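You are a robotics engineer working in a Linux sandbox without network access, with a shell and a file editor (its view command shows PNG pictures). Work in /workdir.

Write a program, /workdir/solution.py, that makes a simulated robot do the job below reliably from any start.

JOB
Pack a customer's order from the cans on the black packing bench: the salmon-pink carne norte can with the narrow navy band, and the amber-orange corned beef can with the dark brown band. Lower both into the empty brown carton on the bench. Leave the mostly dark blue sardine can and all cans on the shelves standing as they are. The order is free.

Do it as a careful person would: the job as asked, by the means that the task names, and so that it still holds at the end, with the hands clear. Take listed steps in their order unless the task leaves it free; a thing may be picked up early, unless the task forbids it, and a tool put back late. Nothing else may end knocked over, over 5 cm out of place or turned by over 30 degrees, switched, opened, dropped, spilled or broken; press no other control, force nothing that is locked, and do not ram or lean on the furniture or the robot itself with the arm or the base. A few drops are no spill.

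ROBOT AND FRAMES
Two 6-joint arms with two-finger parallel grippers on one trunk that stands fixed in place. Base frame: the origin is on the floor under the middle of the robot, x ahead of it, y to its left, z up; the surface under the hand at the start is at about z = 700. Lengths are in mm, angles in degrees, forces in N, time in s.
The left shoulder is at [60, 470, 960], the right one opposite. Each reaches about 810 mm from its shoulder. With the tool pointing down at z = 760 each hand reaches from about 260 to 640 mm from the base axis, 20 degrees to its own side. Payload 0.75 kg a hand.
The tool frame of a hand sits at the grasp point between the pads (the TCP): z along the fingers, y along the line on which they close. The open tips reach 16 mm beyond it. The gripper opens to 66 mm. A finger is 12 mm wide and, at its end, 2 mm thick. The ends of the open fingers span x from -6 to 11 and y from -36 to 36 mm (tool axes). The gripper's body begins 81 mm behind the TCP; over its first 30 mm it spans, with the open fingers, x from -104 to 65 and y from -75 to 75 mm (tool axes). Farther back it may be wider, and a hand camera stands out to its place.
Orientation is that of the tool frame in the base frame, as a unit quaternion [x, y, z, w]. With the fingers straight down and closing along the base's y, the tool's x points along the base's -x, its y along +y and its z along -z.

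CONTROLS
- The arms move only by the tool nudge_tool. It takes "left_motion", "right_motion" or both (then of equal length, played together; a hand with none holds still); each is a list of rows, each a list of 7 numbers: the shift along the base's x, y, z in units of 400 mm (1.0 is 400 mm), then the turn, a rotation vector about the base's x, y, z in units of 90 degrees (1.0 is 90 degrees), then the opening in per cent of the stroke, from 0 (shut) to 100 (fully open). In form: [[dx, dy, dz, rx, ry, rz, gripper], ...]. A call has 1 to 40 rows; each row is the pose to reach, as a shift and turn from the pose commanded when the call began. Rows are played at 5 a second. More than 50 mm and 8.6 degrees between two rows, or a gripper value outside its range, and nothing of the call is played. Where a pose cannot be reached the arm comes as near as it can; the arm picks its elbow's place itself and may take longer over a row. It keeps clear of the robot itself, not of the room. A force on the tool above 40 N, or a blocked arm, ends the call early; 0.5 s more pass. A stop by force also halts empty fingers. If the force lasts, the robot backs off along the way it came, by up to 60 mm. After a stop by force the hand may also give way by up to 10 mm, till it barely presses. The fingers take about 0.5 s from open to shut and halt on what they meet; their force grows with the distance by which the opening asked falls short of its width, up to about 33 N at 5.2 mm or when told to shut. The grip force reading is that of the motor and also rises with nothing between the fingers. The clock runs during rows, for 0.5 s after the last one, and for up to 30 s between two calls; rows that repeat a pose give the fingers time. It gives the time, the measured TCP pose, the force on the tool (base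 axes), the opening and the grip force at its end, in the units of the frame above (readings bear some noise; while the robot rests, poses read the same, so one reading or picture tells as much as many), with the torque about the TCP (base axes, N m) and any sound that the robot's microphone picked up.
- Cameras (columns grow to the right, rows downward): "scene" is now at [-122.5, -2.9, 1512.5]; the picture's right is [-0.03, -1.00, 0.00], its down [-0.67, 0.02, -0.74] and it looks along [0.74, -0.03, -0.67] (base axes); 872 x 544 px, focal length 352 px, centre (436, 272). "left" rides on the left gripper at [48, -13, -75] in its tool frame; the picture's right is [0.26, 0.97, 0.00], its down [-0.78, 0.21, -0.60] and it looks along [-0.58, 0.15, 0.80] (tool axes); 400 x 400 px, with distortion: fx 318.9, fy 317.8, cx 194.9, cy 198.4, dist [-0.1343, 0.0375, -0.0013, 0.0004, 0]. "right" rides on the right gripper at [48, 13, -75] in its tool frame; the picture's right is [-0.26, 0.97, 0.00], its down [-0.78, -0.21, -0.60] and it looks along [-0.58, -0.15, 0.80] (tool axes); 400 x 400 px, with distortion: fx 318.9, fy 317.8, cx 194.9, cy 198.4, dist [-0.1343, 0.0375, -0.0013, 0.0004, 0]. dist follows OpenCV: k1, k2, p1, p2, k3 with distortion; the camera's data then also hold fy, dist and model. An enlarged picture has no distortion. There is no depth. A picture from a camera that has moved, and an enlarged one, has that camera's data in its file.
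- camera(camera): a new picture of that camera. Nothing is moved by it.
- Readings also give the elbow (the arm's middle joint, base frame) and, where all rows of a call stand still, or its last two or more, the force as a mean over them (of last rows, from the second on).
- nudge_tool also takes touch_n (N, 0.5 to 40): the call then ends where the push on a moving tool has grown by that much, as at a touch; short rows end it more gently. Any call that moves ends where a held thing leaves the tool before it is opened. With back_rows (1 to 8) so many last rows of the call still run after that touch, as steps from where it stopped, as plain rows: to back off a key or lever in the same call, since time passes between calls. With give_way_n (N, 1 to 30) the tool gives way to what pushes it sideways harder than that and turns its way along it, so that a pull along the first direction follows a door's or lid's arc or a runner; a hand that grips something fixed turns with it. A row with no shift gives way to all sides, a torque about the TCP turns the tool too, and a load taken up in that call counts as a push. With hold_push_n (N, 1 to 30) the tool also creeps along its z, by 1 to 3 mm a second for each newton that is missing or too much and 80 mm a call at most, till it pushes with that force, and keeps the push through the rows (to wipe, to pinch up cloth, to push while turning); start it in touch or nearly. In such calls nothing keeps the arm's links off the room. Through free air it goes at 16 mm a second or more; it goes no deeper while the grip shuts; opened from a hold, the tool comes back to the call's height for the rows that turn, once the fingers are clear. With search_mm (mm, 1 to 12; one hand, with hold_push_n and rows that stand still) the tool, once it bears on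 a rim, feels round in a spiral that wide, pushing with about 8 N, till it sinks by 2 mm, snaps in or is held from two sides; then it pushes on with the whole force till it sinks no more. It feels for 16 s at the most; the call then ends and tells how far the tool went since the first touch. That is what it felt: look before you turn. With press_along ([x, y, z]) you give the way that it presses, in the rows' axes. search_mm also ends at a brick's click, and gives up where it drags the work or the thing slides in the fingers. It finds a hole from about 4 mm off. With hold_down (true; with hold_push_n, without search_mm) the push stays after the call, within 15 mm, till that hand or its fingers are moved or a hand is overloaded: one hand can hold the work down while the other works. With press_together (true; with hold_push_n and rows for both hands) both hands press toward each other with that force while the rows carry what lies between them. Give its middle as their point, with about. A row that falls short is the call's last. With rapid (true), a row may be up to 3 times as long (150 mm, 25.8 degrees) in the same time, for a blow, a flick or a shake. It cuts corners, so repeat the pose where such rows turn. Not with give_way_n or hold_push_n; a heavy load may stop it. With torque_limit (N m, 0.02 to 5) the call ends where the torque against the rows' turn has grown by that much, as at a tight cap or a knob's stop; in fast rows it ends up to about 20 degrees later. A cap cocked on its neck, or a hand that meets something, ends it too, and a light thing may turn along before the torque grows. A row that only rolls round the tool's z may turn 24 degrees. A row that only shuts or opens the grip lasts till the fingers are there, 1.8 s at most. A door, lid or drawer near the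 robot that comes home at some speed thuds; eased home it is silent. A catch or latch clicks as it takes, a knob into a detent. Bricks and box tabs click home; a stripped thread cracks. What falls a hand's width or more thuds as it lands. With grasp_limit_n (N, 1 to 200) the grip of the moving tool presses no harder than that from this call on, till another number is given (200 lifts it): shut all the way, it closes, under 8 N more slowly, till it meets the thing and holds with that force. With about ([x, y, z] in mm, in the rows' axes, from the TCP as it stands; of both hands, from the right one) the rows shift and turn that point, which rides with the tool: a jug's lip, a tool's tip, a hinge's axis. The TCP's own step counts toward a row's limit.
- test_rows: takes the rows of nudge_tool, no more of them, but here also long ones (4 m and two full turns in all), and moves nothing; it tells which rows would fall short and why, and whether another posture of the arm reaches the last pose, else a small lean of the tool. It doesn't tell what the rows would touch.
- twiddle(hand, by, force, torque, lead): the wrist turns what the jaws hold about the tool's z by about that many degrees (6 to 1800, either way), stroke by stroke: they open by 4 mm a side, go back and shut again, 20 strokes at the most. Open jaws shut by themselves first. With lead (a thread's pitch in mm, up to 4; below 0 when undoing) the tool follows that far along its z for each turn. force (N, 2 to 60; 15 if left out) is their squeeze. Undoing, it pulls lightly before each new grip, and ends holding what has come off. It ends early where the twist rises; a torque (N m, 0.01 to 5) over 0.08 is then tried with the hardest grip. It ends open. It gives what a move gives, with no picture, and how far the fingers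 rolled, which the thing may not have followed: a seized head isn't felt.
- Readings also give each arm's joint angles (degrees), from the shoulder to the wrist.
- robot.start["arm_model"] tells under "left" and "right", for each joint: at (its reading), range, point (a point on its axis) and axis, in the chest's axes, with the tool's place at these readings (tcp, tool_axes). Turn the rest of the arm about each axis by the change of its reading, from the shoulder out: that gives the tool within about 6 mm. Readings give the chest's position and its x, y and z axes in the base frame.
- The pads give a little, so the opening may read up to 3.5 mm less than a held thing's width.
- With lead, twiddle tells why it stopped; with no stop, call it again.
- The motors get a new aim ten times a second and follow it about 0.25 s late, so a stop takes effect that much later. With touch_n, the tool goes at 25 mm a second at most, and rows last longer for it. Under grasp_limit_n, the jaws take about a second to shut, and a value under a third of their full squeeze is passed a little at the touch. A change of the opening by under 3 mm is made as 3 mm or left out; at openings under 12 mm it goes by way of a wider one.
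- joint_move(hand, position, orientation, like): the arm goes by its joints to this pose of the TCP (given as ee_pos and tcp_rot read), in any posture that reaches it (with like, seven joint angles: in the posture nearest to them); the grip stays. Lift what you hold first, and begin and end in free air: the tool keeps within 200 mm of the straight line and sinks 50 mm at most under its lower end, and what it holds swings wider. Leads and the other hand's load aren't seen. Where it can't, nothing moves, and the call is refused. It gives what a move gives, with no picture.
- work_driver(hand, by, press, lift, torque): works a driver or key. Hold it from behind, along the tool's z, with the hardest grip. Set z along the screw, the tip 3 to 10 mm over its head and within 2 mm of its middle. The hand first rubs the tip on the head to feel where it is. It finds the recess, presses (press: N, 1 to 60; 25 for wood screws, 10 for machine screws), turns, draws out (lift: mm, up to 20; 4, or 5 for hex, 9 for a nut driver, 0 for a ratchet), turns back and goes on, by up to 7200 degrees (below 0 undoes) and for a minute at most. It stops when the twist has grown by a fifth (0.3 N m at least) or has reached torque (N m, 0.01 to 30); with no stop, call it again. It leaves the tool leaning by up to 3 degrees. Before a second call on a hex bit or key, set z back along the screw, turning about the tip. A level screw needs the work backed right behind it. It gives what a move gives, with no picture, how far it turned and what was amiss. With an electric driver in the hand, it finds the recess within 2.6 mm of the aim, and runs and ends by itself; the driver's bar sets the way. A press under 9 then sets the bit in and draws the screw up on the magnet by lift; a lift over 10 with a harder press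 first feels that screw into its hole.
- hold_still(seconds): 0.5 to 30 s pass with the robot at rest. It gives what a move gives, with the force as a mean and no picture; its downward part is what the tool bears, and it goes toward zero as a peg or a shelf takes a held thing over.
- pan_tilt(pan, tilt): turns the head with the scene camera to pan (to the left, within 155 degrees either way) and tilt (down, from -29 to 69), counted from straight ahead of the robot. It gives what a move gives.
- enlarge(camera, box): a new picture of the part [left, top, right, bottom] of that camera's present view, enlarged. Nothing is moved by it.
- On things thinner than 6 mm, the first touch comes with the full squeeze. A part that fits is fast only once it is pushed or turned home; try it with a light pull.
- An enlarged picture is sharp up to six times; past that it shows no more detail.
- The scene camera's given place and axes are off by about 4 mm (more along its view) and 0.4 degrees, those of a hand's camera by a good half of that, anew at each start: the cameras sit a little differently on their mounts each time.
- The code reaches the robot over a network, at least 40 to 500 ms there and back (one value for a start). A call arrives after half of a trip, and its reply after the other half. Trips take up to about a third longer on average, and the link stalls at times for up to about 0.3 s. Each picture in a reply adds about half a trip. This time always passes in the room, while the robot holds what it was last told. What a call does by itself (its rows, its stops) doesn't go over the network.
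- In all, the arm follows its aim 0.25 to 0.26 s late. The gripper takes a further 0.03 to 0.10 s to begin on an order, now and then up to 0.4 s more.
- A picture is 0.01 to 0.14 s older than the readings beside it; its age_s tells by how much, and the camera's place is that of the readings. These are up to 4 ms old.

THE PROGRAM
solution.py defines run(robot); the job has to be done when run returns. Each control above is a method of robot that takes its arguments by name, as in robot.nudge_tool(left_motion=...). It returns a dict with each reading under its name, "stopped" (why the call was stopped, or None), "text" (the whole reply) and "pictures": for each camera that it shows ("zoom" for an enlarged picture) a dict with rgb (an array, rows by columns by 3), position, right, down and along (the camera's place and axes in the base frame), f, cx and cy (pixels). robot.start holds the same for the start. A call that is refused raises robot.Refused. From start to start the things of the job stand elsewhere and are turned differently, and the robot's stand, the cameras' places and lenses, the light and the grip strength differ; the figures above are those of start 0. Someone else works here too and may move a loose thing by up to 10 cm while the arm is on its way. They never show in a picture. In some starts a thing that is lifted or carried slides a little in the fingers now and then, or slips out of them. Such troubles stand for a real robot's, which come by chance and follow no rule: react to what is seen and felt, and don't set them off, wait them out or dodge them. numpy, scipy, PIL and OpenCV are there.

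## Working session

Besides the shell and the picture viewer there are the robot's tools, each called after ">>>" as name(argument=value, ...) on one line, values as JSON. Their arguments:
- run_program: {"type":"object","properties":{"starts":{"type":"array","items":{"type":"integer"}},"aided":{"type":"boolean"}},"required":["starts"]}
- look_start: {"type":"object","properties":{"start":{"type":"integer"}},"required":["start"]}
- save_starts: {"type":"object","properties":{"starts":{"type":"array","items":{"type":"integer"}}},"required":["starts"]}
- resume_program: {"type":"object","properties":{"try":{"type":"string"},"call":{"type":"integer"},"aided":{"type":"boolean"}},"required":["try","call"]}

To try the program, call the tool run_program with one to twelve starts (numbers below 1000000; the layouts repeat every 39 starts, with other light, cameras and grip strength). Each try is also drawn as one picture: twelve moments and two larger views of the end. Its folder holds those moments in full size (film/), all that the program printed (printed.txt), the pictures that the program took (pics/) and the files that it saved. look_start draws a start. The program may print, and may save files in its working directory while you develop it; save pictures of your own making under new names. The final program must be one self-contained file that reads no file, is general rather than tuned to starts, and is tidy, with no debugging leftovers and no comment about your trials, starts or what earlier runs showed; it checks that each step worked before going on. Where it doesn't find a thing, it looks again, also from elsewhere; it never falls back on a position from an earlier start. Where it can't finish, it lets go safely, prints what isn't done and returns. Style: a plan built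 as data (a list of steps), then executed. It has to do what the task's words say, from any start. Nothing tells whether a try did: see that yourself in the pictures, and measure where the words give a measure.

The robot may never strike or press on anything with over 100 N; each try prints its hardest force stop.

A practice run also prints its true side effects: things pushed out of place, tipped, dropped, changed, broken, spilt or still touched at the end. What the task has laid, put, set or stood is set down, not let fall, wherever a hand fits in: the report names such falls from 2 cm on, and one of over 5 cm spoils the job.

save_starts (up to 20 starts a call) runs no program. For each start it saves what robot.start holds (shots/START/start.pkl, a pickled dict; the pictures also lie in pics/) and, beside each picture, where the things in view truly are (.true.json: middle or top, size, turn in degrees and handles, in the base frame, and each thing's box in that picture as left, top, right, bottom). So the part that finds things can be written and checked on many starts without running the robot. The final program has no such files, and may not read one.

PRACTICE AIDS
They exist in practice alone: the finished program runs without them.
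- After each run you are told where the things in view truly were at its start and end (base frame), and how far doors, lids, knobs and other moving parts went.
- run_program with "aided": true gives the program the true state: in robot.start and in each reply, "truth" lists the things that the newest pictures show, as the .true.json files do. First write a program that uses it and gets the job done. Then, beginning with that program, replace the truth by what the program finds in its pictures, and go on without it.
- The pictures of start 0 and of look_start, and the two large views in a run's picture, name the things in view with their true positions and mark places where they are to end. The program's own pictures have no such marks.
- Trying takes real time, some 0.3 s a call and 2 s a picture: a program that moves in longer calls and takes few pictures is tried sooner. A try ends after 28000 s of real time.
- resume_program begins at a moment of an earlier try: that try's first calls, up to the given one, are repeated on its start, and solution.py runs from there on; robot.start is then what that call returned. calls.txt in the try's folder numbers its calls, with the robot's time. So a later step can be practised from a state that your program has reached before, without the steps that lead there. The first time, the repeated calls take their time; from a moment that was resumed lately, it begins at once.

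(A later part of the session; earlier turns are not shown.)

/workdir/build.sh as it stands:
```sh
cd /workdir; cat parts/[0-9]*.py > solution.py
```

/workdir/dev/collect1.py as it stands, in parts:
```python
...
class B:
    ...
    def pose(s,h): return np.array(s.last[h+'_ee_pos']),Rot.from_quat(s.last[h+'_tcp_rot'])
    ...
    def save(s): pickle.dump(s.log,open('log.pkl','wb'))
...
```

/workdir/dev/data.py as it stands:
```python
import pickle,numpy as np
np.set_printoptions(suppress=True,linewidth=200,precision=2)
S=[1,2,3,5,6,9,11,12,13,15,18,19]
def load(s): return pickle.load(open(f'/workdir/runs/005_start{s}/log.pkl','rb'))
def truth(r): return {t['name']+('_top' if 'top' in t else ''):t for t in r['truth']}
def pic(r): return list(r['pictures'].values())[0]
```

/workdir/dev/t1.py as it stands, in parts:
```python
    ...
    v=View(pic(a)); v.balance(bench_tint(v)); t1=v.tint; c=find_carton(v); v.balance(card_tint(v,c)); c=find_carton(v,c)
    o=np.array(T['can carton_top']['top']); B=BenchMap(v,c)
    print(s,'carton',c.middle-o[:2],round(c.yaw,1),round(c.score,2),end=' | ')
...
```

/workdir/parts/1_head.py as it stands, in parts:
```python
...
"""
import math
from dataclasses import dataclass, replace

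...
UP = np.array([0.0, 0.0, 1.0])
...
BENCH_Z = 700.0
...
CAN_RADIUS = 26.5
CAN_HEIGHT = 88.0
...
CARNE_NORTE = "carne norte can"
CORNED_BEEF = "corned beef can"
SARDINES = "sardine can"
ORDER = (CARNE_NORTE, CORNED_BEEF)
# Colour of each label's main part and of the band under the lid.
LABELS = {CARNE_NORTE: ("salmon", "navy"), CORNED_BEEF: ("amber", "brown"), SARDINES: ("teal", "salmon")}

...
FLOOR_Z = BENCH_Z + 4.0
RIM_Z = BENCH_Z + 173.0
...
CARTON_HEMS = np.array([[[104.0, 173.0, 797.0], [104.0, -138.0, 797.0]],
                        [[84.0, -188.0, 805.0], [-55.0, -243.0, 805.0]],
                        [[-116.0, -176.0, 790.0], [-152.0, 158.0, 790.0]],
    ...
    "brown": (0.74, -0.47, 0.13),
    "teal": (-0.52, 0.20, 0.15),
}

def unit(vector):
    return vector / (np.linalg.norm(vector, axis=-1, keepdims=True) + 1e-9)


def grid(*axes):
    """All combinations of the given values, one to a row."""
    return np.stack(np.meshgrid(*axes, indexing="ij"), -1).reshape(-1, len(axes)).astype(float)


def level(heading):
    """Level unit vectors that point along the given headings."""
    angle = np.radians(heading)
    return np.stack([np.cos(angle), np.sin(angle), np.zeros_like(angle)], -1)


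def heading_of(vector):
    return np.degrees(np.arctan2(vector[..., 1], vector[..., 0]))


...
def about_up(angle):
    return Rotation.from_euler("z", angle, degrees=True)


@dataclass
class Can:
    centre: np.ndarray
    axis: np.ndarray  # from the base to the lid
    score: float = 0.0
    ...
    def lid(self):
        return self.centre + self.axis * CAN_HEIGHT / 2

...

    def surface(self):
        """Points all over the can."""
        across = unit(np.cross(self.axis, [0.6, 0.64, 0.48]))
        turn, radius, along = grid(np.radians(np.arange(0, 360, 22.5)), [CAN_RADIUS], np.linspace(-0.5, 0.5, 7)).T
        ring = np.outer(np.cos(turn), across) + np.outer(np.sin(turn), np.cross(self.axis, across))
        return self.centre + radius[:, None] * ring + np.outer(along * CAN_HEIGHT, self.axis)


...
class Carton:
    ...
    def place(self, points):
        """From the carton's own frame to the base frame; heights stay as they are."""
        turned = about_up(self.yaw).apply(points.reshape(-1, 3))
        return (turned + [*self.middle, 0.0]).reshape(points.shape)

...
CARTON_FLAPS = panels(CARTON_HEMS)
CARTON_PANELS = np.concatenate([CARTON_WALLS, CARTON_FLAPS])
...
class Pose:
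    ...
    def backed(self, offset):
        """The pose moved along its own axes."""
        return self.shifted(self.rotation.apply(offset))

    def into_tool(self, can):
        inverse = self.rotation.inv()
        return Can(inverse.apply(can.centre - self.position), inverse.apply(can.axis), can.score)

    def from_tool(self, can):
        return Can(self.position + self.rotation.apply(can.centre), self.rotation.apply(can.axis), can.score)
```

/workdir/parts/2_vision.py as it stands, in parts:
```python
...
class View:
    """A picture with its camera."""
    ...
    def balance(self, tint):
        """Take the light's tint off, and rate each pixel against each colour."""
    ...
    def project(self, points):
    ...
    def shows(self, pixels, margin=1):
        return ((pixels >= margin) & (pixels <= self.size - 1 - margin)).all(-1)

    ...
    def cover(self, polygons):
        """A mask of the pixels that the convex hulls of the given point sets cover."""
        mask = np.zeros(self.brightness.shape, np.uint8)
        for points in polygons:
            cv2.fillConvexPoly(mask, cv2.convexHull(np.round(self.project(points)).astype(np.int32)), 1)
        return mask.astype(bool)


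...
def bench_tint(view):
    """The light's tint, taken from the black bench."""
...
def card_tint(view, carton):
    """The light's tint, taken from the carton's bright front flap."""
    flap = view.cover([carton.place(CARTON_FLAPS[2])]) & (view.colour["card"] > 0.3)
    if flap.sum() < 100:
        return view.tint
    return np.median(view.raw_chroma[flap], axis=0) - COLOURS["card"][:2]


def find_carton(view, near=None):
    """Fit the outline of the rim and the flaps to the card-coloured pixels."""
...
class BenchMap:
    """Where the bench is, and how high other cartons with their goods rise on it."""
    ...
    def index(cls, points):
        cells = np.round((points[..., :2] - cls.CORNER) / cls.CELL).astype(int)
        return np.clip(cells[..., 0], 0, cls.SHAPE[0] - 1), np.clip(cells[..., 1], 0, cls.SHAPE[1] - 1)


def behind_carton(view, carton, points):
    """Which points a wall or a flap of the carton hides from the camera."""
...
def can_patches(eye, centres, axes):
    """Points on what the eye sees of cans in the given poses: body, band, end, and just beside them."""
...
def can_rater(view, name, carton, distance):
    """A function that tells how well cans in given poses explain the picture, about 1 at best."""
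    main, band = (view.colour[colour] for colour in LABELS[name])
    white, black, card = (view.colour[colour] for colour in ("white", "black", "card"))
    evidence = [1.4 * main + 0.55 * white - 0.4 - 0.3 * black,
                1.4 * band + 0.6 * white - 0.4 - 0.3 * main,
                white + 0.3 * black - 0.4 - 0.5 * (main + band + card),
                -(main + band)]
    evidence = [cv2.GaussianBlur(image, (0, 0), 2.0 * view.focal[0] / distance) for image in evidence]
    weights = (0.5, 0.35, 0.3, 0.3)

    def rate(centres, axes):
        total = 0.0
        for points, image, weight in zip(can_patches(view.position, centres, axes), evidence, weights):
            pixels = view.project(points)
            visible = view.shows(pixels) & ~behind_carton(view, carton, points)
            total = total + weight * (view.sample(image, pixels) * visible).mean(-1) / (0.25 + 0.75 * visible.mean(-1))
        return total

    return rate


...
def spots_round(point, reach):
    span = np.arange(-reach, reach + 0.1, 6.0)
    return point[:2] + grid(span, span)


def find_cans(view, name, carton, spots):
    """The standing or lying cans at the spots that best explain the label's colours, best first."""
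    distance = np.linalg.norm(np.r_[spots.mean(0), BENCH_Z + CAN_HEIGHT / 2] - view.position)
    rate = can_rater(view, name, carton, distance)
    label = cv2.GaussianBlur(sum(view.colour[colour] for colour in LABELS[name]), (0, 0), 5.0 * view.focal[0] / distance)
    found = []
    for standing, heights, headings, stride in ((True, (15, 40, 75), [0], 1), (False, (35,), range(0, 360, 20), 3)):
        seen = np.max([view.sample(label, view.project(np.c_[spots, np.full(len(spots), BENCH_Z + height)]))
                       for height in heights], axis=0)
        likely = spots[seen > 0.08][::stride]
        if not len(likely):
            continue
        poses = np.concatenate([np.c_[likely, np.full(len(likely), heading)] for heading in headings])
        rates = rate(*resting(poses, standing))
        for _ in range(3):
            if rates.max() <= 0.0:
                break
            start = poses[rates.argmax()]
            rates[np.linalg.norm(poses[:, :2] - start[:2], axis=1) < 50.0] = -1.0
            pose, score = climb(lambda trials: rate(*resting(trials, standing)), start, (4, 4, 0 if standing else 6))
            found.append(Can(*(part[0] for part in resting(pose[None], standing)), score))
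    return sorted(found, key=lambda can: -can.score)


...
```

View /workdir/pics/a.png

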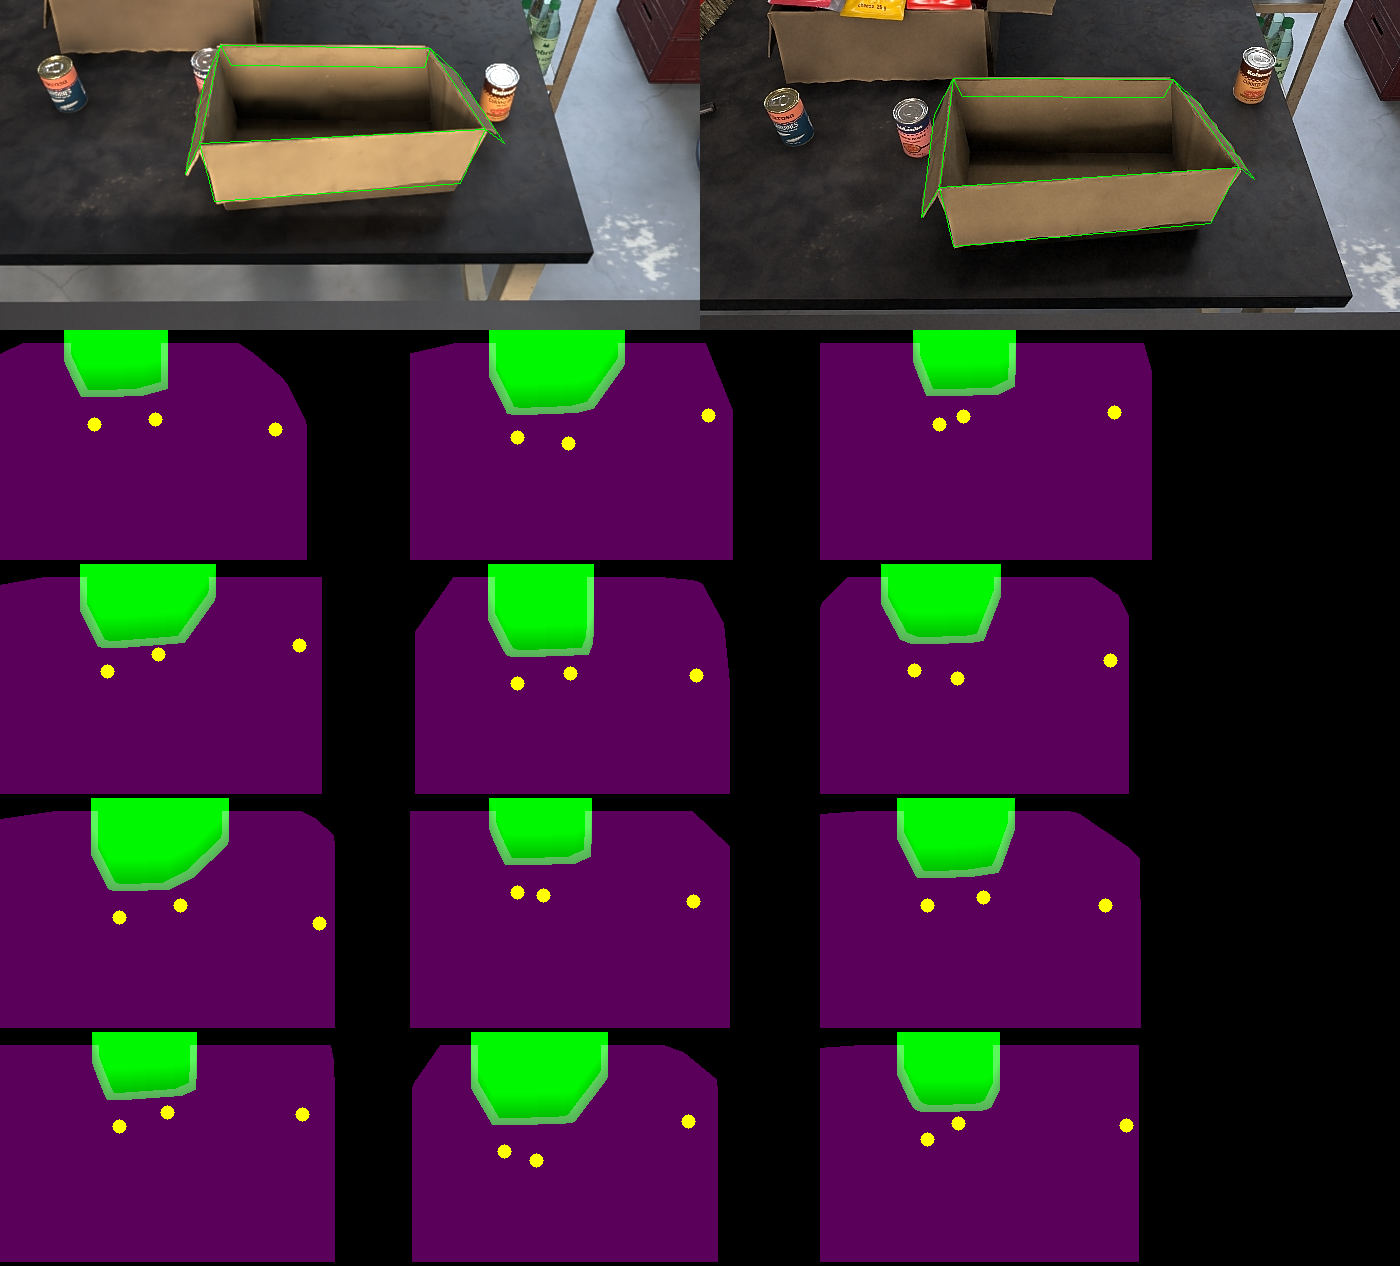

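```bash
cd /workdir; cat > dev/t4.py <<'E'
import sys,time; sys.path[:0]=['dev','.']
from data import *; from solution import *
from PIL import Image
out=[]; pts={}
for s in S:
    L=load(s); a=[r for t,r in L if t=='area'][0]; T=truth(a)
    v=View(pic(a)); v.balance(bench_tint(v)); c=find_carton(v); v.balance(card_tint(v,c)); c=find_carton(v,c)
    ref=np.median(v.brightness[v.cover([c.place(CARTON_FLAPS[2])])])
    row=[]
    for n in LABELS:
        tr=np.array(T[n]['centre']) if n in T else np.r_[c.middle+[114,456],744]
        ks=[k for k in find_cans(v,n,c,spots_round(tr,18)) if k.standing]
        if not ks: row.append(np.zeros((60,44,3),np.uint8)); continue
        k=ks[0]; q=np.round(v.project(k.centre)).astype(int); row.append(pic(a)['rgb'][q[1]-30:q[1]+30,max(q[0]-22,0):max(q[0]-22,0)+44])
        for nm,P in zip(['body','band','lid'],can_patches(v.position,k.centre[None],k.axis[None])):
            P=P[0][~behind_carton(v,c,P[0])]; q=v.project(P); q=np.round(q[v.shows(q)]).astype(int)
            pts.setdefault((n,nm),[]).append(np.c_[v.raw_chroma[q[:,1],q[:,0]]-v.tint,v.brightness[q[:,1],q[:,0]]-ref])
    out.append(np.vstack(row)); print(s,round(ref,2),v.tint)
A=np.array(Image.fromarray(np.hstack(out)).resize((1320,450),Image.LANCZOS))
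ims=[]
for ax in (1,2):
  row=[]
  for n in LABELS:
        im=np.full((340,440,3),255,np.uint8); sc=200 if ax==1 else 100
        for g in np.arange(-2,1.6,.5): cv2.line(im,(int(200+g*200),0),(int(200+g*200),400),(200,200,200) if g else (0,0,0)); cv2.line(im,(0,int(120-g*sc)),(440,int(120-g*sc)),(200,200,200) if g else (0,0,0))
        for nm,col in zip(['body','band','lid'],[(255,0,0),(0,0,255),(0,160,0)]):
            for p in np.concatenate(pts[n,nm]): cv2.circle(im,(int(200+p[0]*200),int(120-p[ax]*sc)),1,col,-1)
        row.append(im)
  ims.append(np.hstack(row))
Image.fromarray(np.vstack([A]+ims)).save('pics/b.png')
E
python dev/t4.py
```

```text
1 5.37 [0.04 0.  ]
2 5.03 [0.05 0.03]
3 4.94 [0. 0.]
5 4.78 [-0.03  0.12]
6 5.11 [ 0.13 -0.11]
9 5.24 [ 0.06 -0.05]
11 5.15 [0.04 0.01]
12 5.2 [ 0.08 -0.07]
13 5.01 [ 0.08 -0.02]
15 5.1 [ 0.02 -0.04]
18 5.42 [ 0.09 -0.07]
19 4.85 [ 0.04 -0.02]
```

View /workdir/pics/b.png

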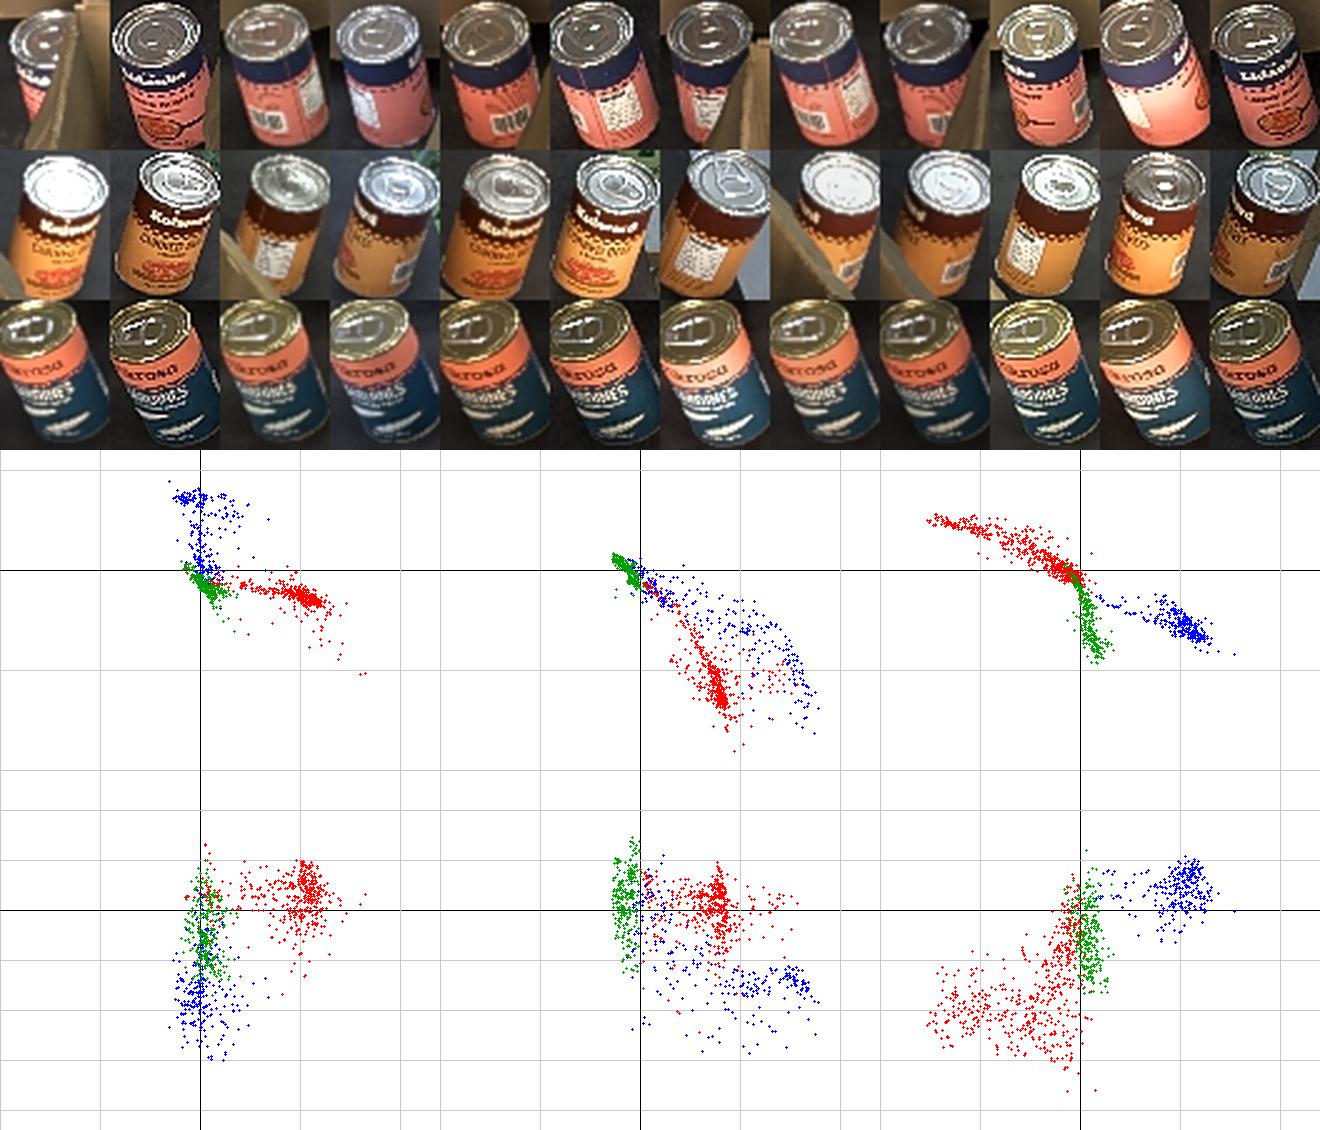

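```bash
cd /workdir; python - <<'E'
import re
p='parts/1_head.py'; s=open(p).read()
s=s.replace('''# Colour of each label's main part and of the band under the lid.
LABELS = {CARNE_NORTE: ("salmon", "navy"), CORNED_BEEF: ("amber", "brown"), SARDINES: ("teal", "salmon")}''','''# Colour of each label's main part, of the band under the lid, and of the lid.
LABELS = {CARNE_NORTE: ("salmon", "navy", "grey"),
          CORNED_BEEF: ("amber", "brown", "grey"),
          SARDINES: ("teal", "salmon", "card")}''')
s=s.replace('"teal": (-0.52, 0.20, 0.15)','"teal": (-0.45, 0.17, 0.16)')
s=s.replace("[-55.0, -243.0, 805.0]","[-50.0, -234.0, 815.0]")
open(p,'w').write(s)
p='parts/2_vision.py'; s=open(p).read()
s=s.replace('''    main, band = (view.colour[colour] for colour in LABELS[name])
    white, black, card = (view.colour[colour] for colour in ("white", "black", "card"))
''','''    main, band, lid = (view.colour[colour] for colour in LABELS[name])
    white, black = view.colour["white"], view.colour["black"]
''')
s=s.replace("white + 0.3 * black - 0.4 - 0.5 * (main + band + card),","1.5 * np.maximum(lid, white) - 0.9 - 0.7 * np.minimum(lid, black),")
s=s.replace('''    label = cv2.GaussianBlur(sum(view.colour[colour] for colour in LABELS[name]), (0, 0), 5.0 * view.focal[0] / distance)
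''','''    label = sum(view.colour[colour] for colour in LABELS[name][:2])
    label = cv2.GaussianBlur(label, (0, 0), 5.0 * view.focal[0] / distance)
''')
open(p,'w').write(s)
E
sh build.sh; python dev/t1.py | cut -c1-260; python - <<'E'
import pickle,numpy as np
np.set_printoptions(suppress=True,linewidth=200,precision=2)
s=pickle.load(open('/workdir/shots/0/start.pkl','rb'))
m=s['arm_model']['left']
for k,v in m.items(): print(k,v)
print([k for k in s])
E
```

```text
1 carton [6.12 1.25] -1.4 1.1 | [10.  7.] S 0.29 (far 0.21, lying 0.21) Z [6. 4.] 0.30/0.00 [ 29.  13. -21.] 0.6 | [10.  3.] S 0.46 (far 0.00, lying 0.25) Z [5. 6.] 0.58/0.29 [ 17.   2. -10.] 0.87 | [4. 6.] S 0.47 (far 0.22, lying 0.21) 2.7
2 carton [-7.5 -6. ] -0.5 1.28 | [-10.  -4.] S 0.59 (far 0.00, lying 0.27) Z [-11.  -5.] 0.63/0.27 [-6. -4. -7.] 0.95 | [-8. -8.] S 0.50 (far 0.27, lying 0.27) Z [-8. -7.] 0.60/0.27 [-5. -7. -2.] 0.78 | [-15.  -8.] S 0.48 (far 0.34, lying 0.34) 3.0
3 carton [8.38 1.88] -1.6 1.1 | [10.  8.] S 0.62 (far 0.02, lying 0.34) Z [10.  6.] 0.63/0.34 [ 9.  6. -0.] 1.0 | [8. 3.] S 0.48 (far 0.27, lying 0.27) Z [6. 4.] 0.62/0.35 [14.  0. -7.] 0.9 | [6. 6.] S 0.35 (far 0.33, lying 0.33) 2.8
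5 carton [-4.25 -6.12] -0.2 1.16 | [-7. -8.] S 0.63 (far 0.08, lying 0.35) Z [-9. -8.] 0.63/0.40 [  2.  -4. -13.] 1.0 | [-4. -5.] S 0.42 (far 0.30, lying 0.30) Z [-8. -3.] 0.51/0.23 [ 10. -10. -17.] 0.87 | [-12. -10.] S 0.39 (far 0.33, lying 0.32) 2.8
6 carton [ 3.75 -4.5 ] -0.5 1.24 | [ 2. -2.] S 0.69 (far 0.12, lying 0.34) Z [ 2. -3.] 0.73/0.35 [ 5. -2. -5.] 0.97 | [ 6. -2.] S 0.34 (far 0.13, lying 0.21) Z [ 1. -0.] 0.50/0.27 [ 12.  -4. -12.] 0.95 | [-0. -5.] S 0.41 (far 0.13, lying 0.13) 6.7
9 carton [ 0.38 -2.88] -0.5 1.2 | [3. 0.] S 0.71 (far 0.10, lying 0.31) Z [2. 0.] 0.71/0.28 [ 7.  2. -6.] 1.0 | [ 5. -5.] S 0.32 (far 0.10, lying 0.10) Z [ 1. -2.] 0.43/0.15 [ 14.  -7. -11.] 0.83 | [0. 2.] S 0.46 (far 0.18, lying 0.18) 5.2
11 carton [ 5.62 -2.62] -0.9 1.31 | [ 6. -1.] S 0.48 (far 0.16, lying 0.21) Z [ 6. -2.] 0.45/0.20 [11. -1. -6.] 0.9 | [ 7. -6.] S 0.49 (far 0.05, lying 0.18) Z [ 8. -4.] 0.56/0.22 [ 21. -12. -14.] 0.9 | [ 2. -2.] S 0.42 (far 0.27, lying 0.27) 3.2
12 carton [ 4.62 -0.75] -1.4 1.13 | [6. 4.] S 0.67 (far 0.13, lying 0.30) Z [5. 4.] 0.69/0.28 [2. 2. 2.] 1.0 | [5. 6.] S 0.26 (far 0.00, lying 0.15) Z [2. 4.] 0.40/0.25 [ 8.  2. -5.] 0.97 | [3. 3.] S 0.52 (far 0.16, lying 0.16) 4.7
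13 carton [ 4.38 -4.5 ] -0.6 1.26 | [ 5. -2.] S 0.64 (far 0.13, lying 0.35) Z [ 4. -2.] 0.69/0.37 [ 2. -3.  0.] 1.0 | [4. 2.] S 0.42 (far 0.18, lying 0.28) Z [2. 0.] 0.54/0.33 [ 13.  -4. -10.] 0.88 | [ 1. -4.] S 0.39 (far 0.26, lying 0.26) 4.8
15 carton [ 8.75 -0.75] -1.0 1.06 | [8. 6.] S 0.66 (far 0.11, lying 0.37) Z [6. 4.] 0.68/0.42 [ 7.  4. -1.] 0.97 | [14. -4.] S 0.53 (far 0.29, lying 0.29) Z [12. -4.] 0.66/0.35 [12. -3.  2.] 0.87 | [0. 6.] S 0.48 (far 0.31, lying 0.31) 2.9
18 carton [5.  1.5] -0.2 1.26 | [2. 2.] S 0.63 (far 0.16, lying 0.26) Z [2. 2.] 0.65/0.23 [ 6.  4. -6.] 0.92 | [6. 2.] S 0.43 (far 0.08, lying 0.14) Z [6. 4.] 0.53/0.19 [ 17.   1. -11.] 0.88 | [0. 2.] S 0.44 (far 0.21, lying 0.21) 4.0
19 carton [2.5  1.75] -0.5 1.19 | [3. 6.] S 0.57 (far 0.00, lying 0.25) Z [2. 4.] 0.58/0.27 [ 17.  11. -16.] 0.95 | [2. 3.] S 0.36 (far 0.11, lying 0.17) Z [2. 6.] 0.46/0.23 [ 16.  -1. -14.] 0.83 | [-2.  4.] S 0.43 (far 0.23, lying 0.23) 4.6
at [60.95, 22.24, 0.0, 52.29, 0.02, 106.2, 60.92]
range [[-175.0, 175.0], [-104.0, 70.0], [0.0, 0.0], [2.0, 178.0], [-175.0, 175.0], [-105.0, 126.0], [-175.0, 175.0]]
point [[60.0, 470.0, -48.1], [60.0, 470.0, 0.0], [60.0, 470.0, 0.0], [141.9, 322.6, 255.1], [235.5, 154.1, 308.5], [282.3, 69.8, 335.2], [281.6, 70.9, 230.4]]
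axis [[0.0, 0.0, -1.0], [0.8742, 0.4856, 0.0], [0.0, 0.0, 0.0], [0.8742, 0.4856, 0.0], [-0.468, 0.8425, -0.2668], [0.8743, 0.4855, -0.0004], [0.0065, -0.011, 0.9999]]
slides [False, False, False, False, False, False, False]
tcp [281.1, 72.0, 135.4]
tool_axes [[-1.0, -0.0001, 0.0057], [0.0, 0.9999, 0.011], [-0.0057, 0.011, -0.9999]]
['stopped', 'text', 'clock', 'left_ee_pos', 'left_tcp_rot', 'left_ft_force', 'left_moment', 'left_gripper_width', 'left_gripper_force', 'left_joint angles', 'left_elbow', 'right_ee_pos', 'right_tcp_rot', 'right_ft_force', 'right_moment', 'right_gripper_width', 'right_gripper_force', 'right_joint angles', 'right_elbow', 'chest position', 'chest axes', 'head pan, tilt', 'pictures', 'arm_model']
```

```bash
cd /workdir; python - <<'E'
p='parts/1_head.py'; s=open(p).read()
s=s.replace('''import math
from dataclasses''','''import itertools
import math
from dataclasses''')
s=s.replace('''        turn, radius, along = grid(np.radians(np.arange(0, 360, 22.5)), [CAN_RADIUS], np.linspace(-0.5, 0.5, 7)).T
''','''        turn, radius, along = grid(np.radians(np.arange(0, 360, 20)), [12.0, CAN_RADIUS], np.linspace(-0.5, 0.5, 6)).T
''')
s=s.replace('''    def surface(self):
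        """Points all over the can."""''','''    def points(self):
        """Points all through the can."""''')
s=s.replace('''

def unit(vector):''','''
# ------------------------------------------------------------------- the robot

SHOULDERS = {"left": np.array([60.0, 470.0, 960.0]), "right": np.array([60.0, -470.0, 960.0])}
UPPER_ARM, FOREARM, WRIST_TO_TCP = 306.0, 300.0, 200.0
# The point of the tool frame that is brought onto a can's axis.
PINCH = np.array([2.0, 0.0, 11.0])
# The open hand as boxes in the tool frame (x, y and z ranges), each also mirrored in y.
HAND_BOXES = (((-7, 12), (33, 40), (-5, 16)),  # finger tip
              ((-16, 18), (35, 52), (-25, -5)),  # finger
              ((-27, 28), (38, 62), (-55, -25)),  # finger root
              ((-20, 20), (40, 63), (-73, -55)),  # carriage
              ((-20, 20), (45, 76), (-103, -72)),  # rail's end
              ((-38, 32), (-55, 55), (-103, -72)),  # rail
              ((44, 66), (-25, 25), (-98, -68)),  # hand camera
              ((-118, -62), (-22, 22), (-140, -93)),  # housing opposite the camera
              ((-30, 30), (-30, 30), (-235, -100)))  # wrist
# At this height of the TCP the hand and a held can pass over both cartons.
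CARRY_Z = RIM_Z + 105.0

# -------------------------------------------------------------------- geometry


def unit(vector):''',1)
s=s.replace('''

@dataclass
class Can:''','''

def hand_frame(heading, lean):
    """The tool's orientation with the fingers leaning from straight down toward the heading."""
    angles = np.stack(np.broadcast_arrays(heading, 180.0 - np.asarray(lean)), -1)
    return Rotation.from_euler("ZY", angles, degrees=True)


@dataclass
class Can:''',1)
open(p,'w').write(s)
E
cat > parts/3_planner.py <<'E'
# -------------------------------------------------------------------- planning

AMPLE = 32.0  # more clearance than this is of no further use
OUT_OF_REACH = 60.0  # a pose with this much strain is not tried


def box_edges(ranges):
    """Points along the edges of a box."""
    spans = [np.linspace(low, high, math.ceil((high - low) / 10) + 1) for low, high in ranges]
    return np.concatenate([grid(*ranges[:i], spans[i], *ranges[i + 1:]) for i in range(3)])


HAND_POINTS = np.unique(np.concatenate([box_edges(box) * [1, mirror, 1]
                                        for box in HAND_BOXES for mirror in (1, -1)]).round(1), axis=0)


class Room:
    """The distance from any place to the carton, the given cans and the other goods on the bench."""

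    def __init__(self, bench, carton, cans):
        along, down = grid(np.linspace(0, 1, 130), np.linspace(0, 1, 25)).T[..., None]
        points = [(a + along * (b - a)) * (1 - down) + (d + along * (c - d)) * down
                  for a, b, c, d in carton.place(CARTON_PANELS)]
        points = np.concatenate(points + [can.points() for can in cans])
        heights = bench.heights.copy()
        np.maximum.at(heights, BenchMap.index(points), points[:, 2])
        levels = np.arange(BENCH_Z, CARRY_Z + AMPLE, BenchMap.CELL)
        flat = BenchMap.CELL * np.stack([cv2.distanceTransform(np.uint8(heights < z - 2.0), cv2.DIST_L2, 5)
                                         for z in levels])
        self.field = np.minimum(flat, AMPLE)
        for rise in range(1, int(AMPLE / BenchMap.CELL)):
            self.field[rise:] = np.minimum(self.field[rise:], np.hypot(flat[:-rise], rise * BenchMap.CELL))

    def clearance(self, points):
        """The least distance of each set of points."""
        levels = np.round((points[..., 2] - BENCH_Z) / BenchMap.CELL).astype(int)
        return self.field[(np.clip(levels, 0, len(self.field) - 1), *BenchMap.index(points))].min(-1)


def strain(side, positions, frames):
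    """How hard tool poses are for an arm: zero in easy postures, steeply more toward its limits."""
    closing, fingers = frames[..., 1], frames[..., 2]
    wrist = positions - WRIST_TO_TCP * fingers - SHOULDERS[side]
    span = np.linalg.norm(wrist, axis=-1)
    outward = level(heading_of(wrist))
    bend = np.arccos(np.clip((UPPER_ARM ** 2 + span ** 2 - FOREARM ** 2) / (2 * UPPER_ARM * span), -1.0, 1.0))
    rise = (np.arcsin(wrist[:, 2] / span) + bend)[:, None]
    forearm = unit(wrist - UPPER_ARM * (np.cos(rise) * outward + np.sin(rise) * UP))
    hinge = unit(np.cross(forearm, fingers))

    def between(a, b):
        return np.degrees(np.arccos(np.clip((a * b).sum(-1), -1.0, 1.0)))

    def beyond(value, easy, limit):
        return OUT_OF_REACH * np.maximum((value - easy) / (limit - easy), 0.0) ** 3

    pitch = between(forearm, fingers)
    return (beyond(span, 540.0, 598.0) + beyond(span, 330.0, 220.0) + beyond(pitch, 100.0, 122.0)
            + beyond(pitch, 45.0, 12.0) + beyond(np.degrees(rise[:, 0]), 24.0, 9.0)
            + beyond(between(hinge, np.cross(UP, outward)), 10.0, 85.0) + beyond(between(hinge, closing), 0.0, 170.0))


@dataclass
class Choice:
    """A pose for an arm, with the clearance that it leaves and what speaks against it."""
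    side: str
    pose: Pose
    clearance: float
    cost: float


def best_pose(room, side, rotations, anchor, targets, load=(), extra=0.0):
    """The easiest and roomiest pose that brings a point of the tool frame to one of the targets."""
    which, target = grid(np.arange(len(rotations)), np.arange(len(targets))).astype(int).T
    frames = rotations.as_matrix()[which]
    positions = targets[target] - frames @ anchor
    overhead = np.c_[positions[:, :2], np.full(len(positions), CARRY_Z)]
    costs = np.maximum(strain(side, positions, frames), strain(side, overhead, frames))
    easy = np.flatnonzero(costs < OUT_OF_REACH)
    if not len(easy):
        return None
    shape = np.concatenate([HAND_POINTS, *load])
    points = positions[easy, None] + shape @ frames[easy].transpose(0, 2, 1)
    clearances = np.minimum(room.clearance(points), points[:, :len(HAND_POINTS), 2].min(-1) - BENCH_Z + 10.0)
    costs = costs[easy] + np.broadcast_to(extra, len(targets))[target[easy]] + 80.0 * (1.0 - clearances / AMPLE) ** 3
    best = costs.argmin()
    return Choice(side, Pose(positions[easy[best]], rotations[which[easy[best]]]), clearances[best], costs[best])


def plan_set_down(room, carton, side, rotation, held, fine=True):
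    """Where a can, held as given in the tool frame, can rest on the carton's floor."""
    can = Pose(np.zeros(3), rotation).from_tool(held)
    turn, across, along = (7.5, 5, 15) if fine else (15.0, 10, 30)
    spots = grid(np.arange(-60, 31, across), np.arange(-120, 121, along), [FLOOR_Z + can.centre[2] - can.lowest])
    targets = carton.place(spots)
    roomy = room.clearance(targets[:, None]) >= AMPLE
    # A can in the middle would be in the way of the next one.
    in_the_way = np.maximum(60.0 - np.abs(spots[roomy, 1]), 0.0) / 10.0
    rotations = about_up(np.arange(0.0, 360.0, turn)) * rotation
    return best_pose(room, side, rotations, held.centre, targets[roomy], [held.points()], in_the_way)


def plan_grip(room, carton, can):
    """The grip on a can that does best both where it is and in the carton."""
    if can.standing:
        headings, depths = np.arange(0.0, 360.0, 7.5), (22.0, 28.0, 34.0)
    else:
        headings, depths = heading_of(can.axis) + np.array([0.0, 180.0]), (CAN_HEIGHT / 2,)
    best = None
    for side, lean, depth in itertools.product(SHOULDERS, range(0, 51, 5), depths):
        shallow_or_slanted = (depths[-1] - depth) / 4.0 + (lean / 20.0) ** 2
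        target = can.lid - depth * can.axis
        grip = best_pose(room, side, hand_frame(headings, lean), PINCH, target[None], extra=shallow_or_slanted)
        if grip is None or (best and grip.cost >= best.cost):
            continue
        set_down = plan_set_down(room, carton, side, grip.pose.rotation, grip.pose.into_tool(can), fine=False)
        if set_down and (best is None or grip.cost + set_down.cost < best.cost):
            best = replace(grip, cost=grip.cost + set_down.cost)
    return best


E
sh build.sh; cat > dev/t5.py <<'E'
import sys,time; sys.path[:0]=['dev','.']
from data import *; from solution import *
print(len(HAND_POINTS))
def desc(p):
    M=p.rotation.as_matrix(); return 'az %4.0f lean %2.0f'%(heading_of(np.cross(M[:,1],UP)),np.degrees(np.arccos(-M[2,2])))
def span(side,p): return np.linalg.norm(np.r_[p.position[:2],CARRY_Z]-200*p.rotation.apply([0,0,1])-SHOULDERS[side])
for s in S:
    L=load(s); a=[r for t,r in L if t=='area'][0]; T=truth(a)
    v=View(pic(a)); v.balance(bench_tint(v)); c=find_carton(v); v.balance(card_tint(v,c)); c=find_carton(v,c); B=BenchMap(v,c)
    o=np.array(T['can carton_top']['top']); off=np.r_[c.middle-o[:2],0]
    cans={n:Can(np.array(T[n]['centre'])+off if n in T else o+off+[114,456,40],UP) for n in LABELS}
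    for n in ORDER:
        t0=time.time(); room=Room(B,c,[k for m,k in cans.items() if m!=n]); g=plan_grip(room,c,cans[n])
        if g is None: print(s,n,'NONE'); continue
        h=g.pose.into_tool(cans[n]); d=plan_set_down(room,c,g.side,g.pose.rotation,h); k=d.pose.from_tool(h)
        print('%2d'%s,n[:5],cans[n].centre[:2].round(),g.side[0],desc(g.pose),'depth %.0f'%(788-g.pose.backed(PINCH).position[2]),'clr %.0f span %.0f cost %.0f'%(g.clearance,span(g.side,g.pose),g.cost),'| down',desc(d.pose),(k.centre[:2]-c.middle).round(),'clr %.0f span %.0f cost %.0f'%(d.clearance,span(g.side,d.pose),d.cost),'%.1fs'%(time.time()-t0))
        cans[n]=k
E
python dev/t5.py
```

```text
620
 1 carne [624. 236.] l az  -30 lean 25 depth 34 clr 0 span 561 cost 94 | down az  -15 lean 25 [21. 60.] clr 17 span 555 cost 10 0.7s
 1 corne [ 586. -244.] r az   60 lean 30 depth 28 clr 30 span 529 cost 62 | down az   15 lean 30 [ 29. -61.] clr 8 span 577 cost 50 0.6s
 2 carne [518. 218.] l az  -90 lean 15 depth 22 clr 22 span 542 cost 23 | down az  -30 lean 15 [ 1. 60.] clr 20 span 567 cost 11 0.6s
 2 corne [ 630. -342.] r az   15 lean 20 depth 28 clr 32 span 553 cost 17 | down az    7 lean 20 [ 19. -60.] clr 16 span 529 cost 13 0.7s
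 3 carne [641. 285.] l az   38 lean 40 depth 28 clr 28 span 571 cost 76 | down az  -30 lean 40 [26. 44.] clr 9 span 579 cost 50 0.5s
 3 corne [ 656. -318.] r az    7 lean 25 depth 22 clr 25 span 565 cost 38 | down az    7 lean 25 [ 24. -46.] clr 13 span 541 cost 22 0.7s
 5 carne [612. 218.] l az    0 lean 25 depth 22 clr 20 span 565 cost 26 | down az    0 lean 25 [20. 75.] clr 20 span 562 cost 10 0.7s
 5 corne [ 648. -346.] r az   15 lean 20 depth 22 clr 32 span 569 cost 22 | down az   -0 lean 20 [ 20. -30.] clr 20 span 558 cost 11 0.8s
 6 carne [542. 210.] l az  -45 lean 20 depth 28 clr 16 span 523 cost 22 | down az  -15 lean 20 [21. 60.] clr 20 span 548 cost 6 0.8s
 6 corne [ 538. -292.] r az   45 lean 15 depth 22 clr 32 span 508 cost 17 | down az   -0 lean 15 [ 14. -60.] clr 18 span 523 cost 10 1.0s
 9 carne [521. 304.] l az  -60 lean 15 depth 22 clr 29 span 498 cost 13 | down az  -22 lean 15 [ 6. 60.] clr 20 span 541 cost 5 0.9s
 9 corne [ 592. -308.] r az   -8 lean 20 depth 28 clr 32 span 535 cost 25 | down az   15 lean 20 [ 19. -60.] clr 14 span 566 cost 19 0.6s
11 carne [553. 133.] l az  -53 lean 25 depth 22 clr 8 span 552 cost 62 | down az  -30 lean 25 [ 6. 60.] clr 12 span 554 cost 21 0.6s
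11 corne [ 483. -423.] r az  -30 lean 10 depth 22 clr 32 span 452 cost 19 | down az   -0 lean 10 [  4. -60.] clr 16 span 496 cost 12 1.0s
12 carne [593. 323.] l az   22 lean 25 depth 34 clr 29 span 526 cost 36 | down az  -37 lean 25 [ 6. 60.] clr 12 span 568 cost 26 0.6s
12 corne [ 571. -279.] r az   90 lean 20 depth 28 clr 25 span 564 cost 37 | down az    7 lean 20 [ 19. -60.] clr 16 span 571 cost 20 0.7s
13 carne [585. 202.] l az  -67 lean 25 depth 22 clr 13 span 563 cost 38 | down az  -15 lean 25 [21. 60.] clr 20 span 561 cost 8 0.7s
13 corne [ 553. -286.] r az   75 lean 20 depth 28 clr 26 span 531 cost 23 | down az    8 lean 20 [ 19. -60.] clr 16 span 537 cost 12 0.7s
15 carne [665. 186.] l az  -38 lean 40 depth 28 clr 16 span 564 cost 93 | down az  -38 lean 40 [26. 45.] clr 8 span 577 cost 53 0.4s
15 corne [ 658. -353.] r az    0 lean 25 depth 34 clr 32 span 560 cost 28 | down az    0 lean 25 [ 24. -60.] clr 13 span 536 cost 22 0.8s
18 carne [469. 354.] l az  -53 lean 10 depth 22 clr 32 span 452 cost 13 | down az  -38 lean 10 [-10.  60.] clr 18 span 516 cost 7 0.9s
18 corne [ 626. -254.] r az   22 lean 20 depth 28 clr 32 span 574 cost 28 | down az    7 lean 20 [ 20. -60.] clr 16 span 550 cost 13 0.7s
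19 carne [612. 307.] l az    0 lean 25 depth 22 clr 23 span 532 cost 20 | down az  -15 lean 25 [21. 60.] clr 18 span 555 cost 9 0.6s
19 corne [ 604. -367.] r az   15 lean 15 depth 22 clr 32 span 544 cost 16 | down az   -0 lean 15 [ 14. -60.] clr 18 span 556 cost 10 0.9s/workdir/solution.py:552: RuntimeWarning: overflow encountered in multiply
  flat = BenchMap.CELL * np.stack([cv2.distanceTransform(np.uint8(heights < z - 2.0), cv2.DIST_L2, 5)
```

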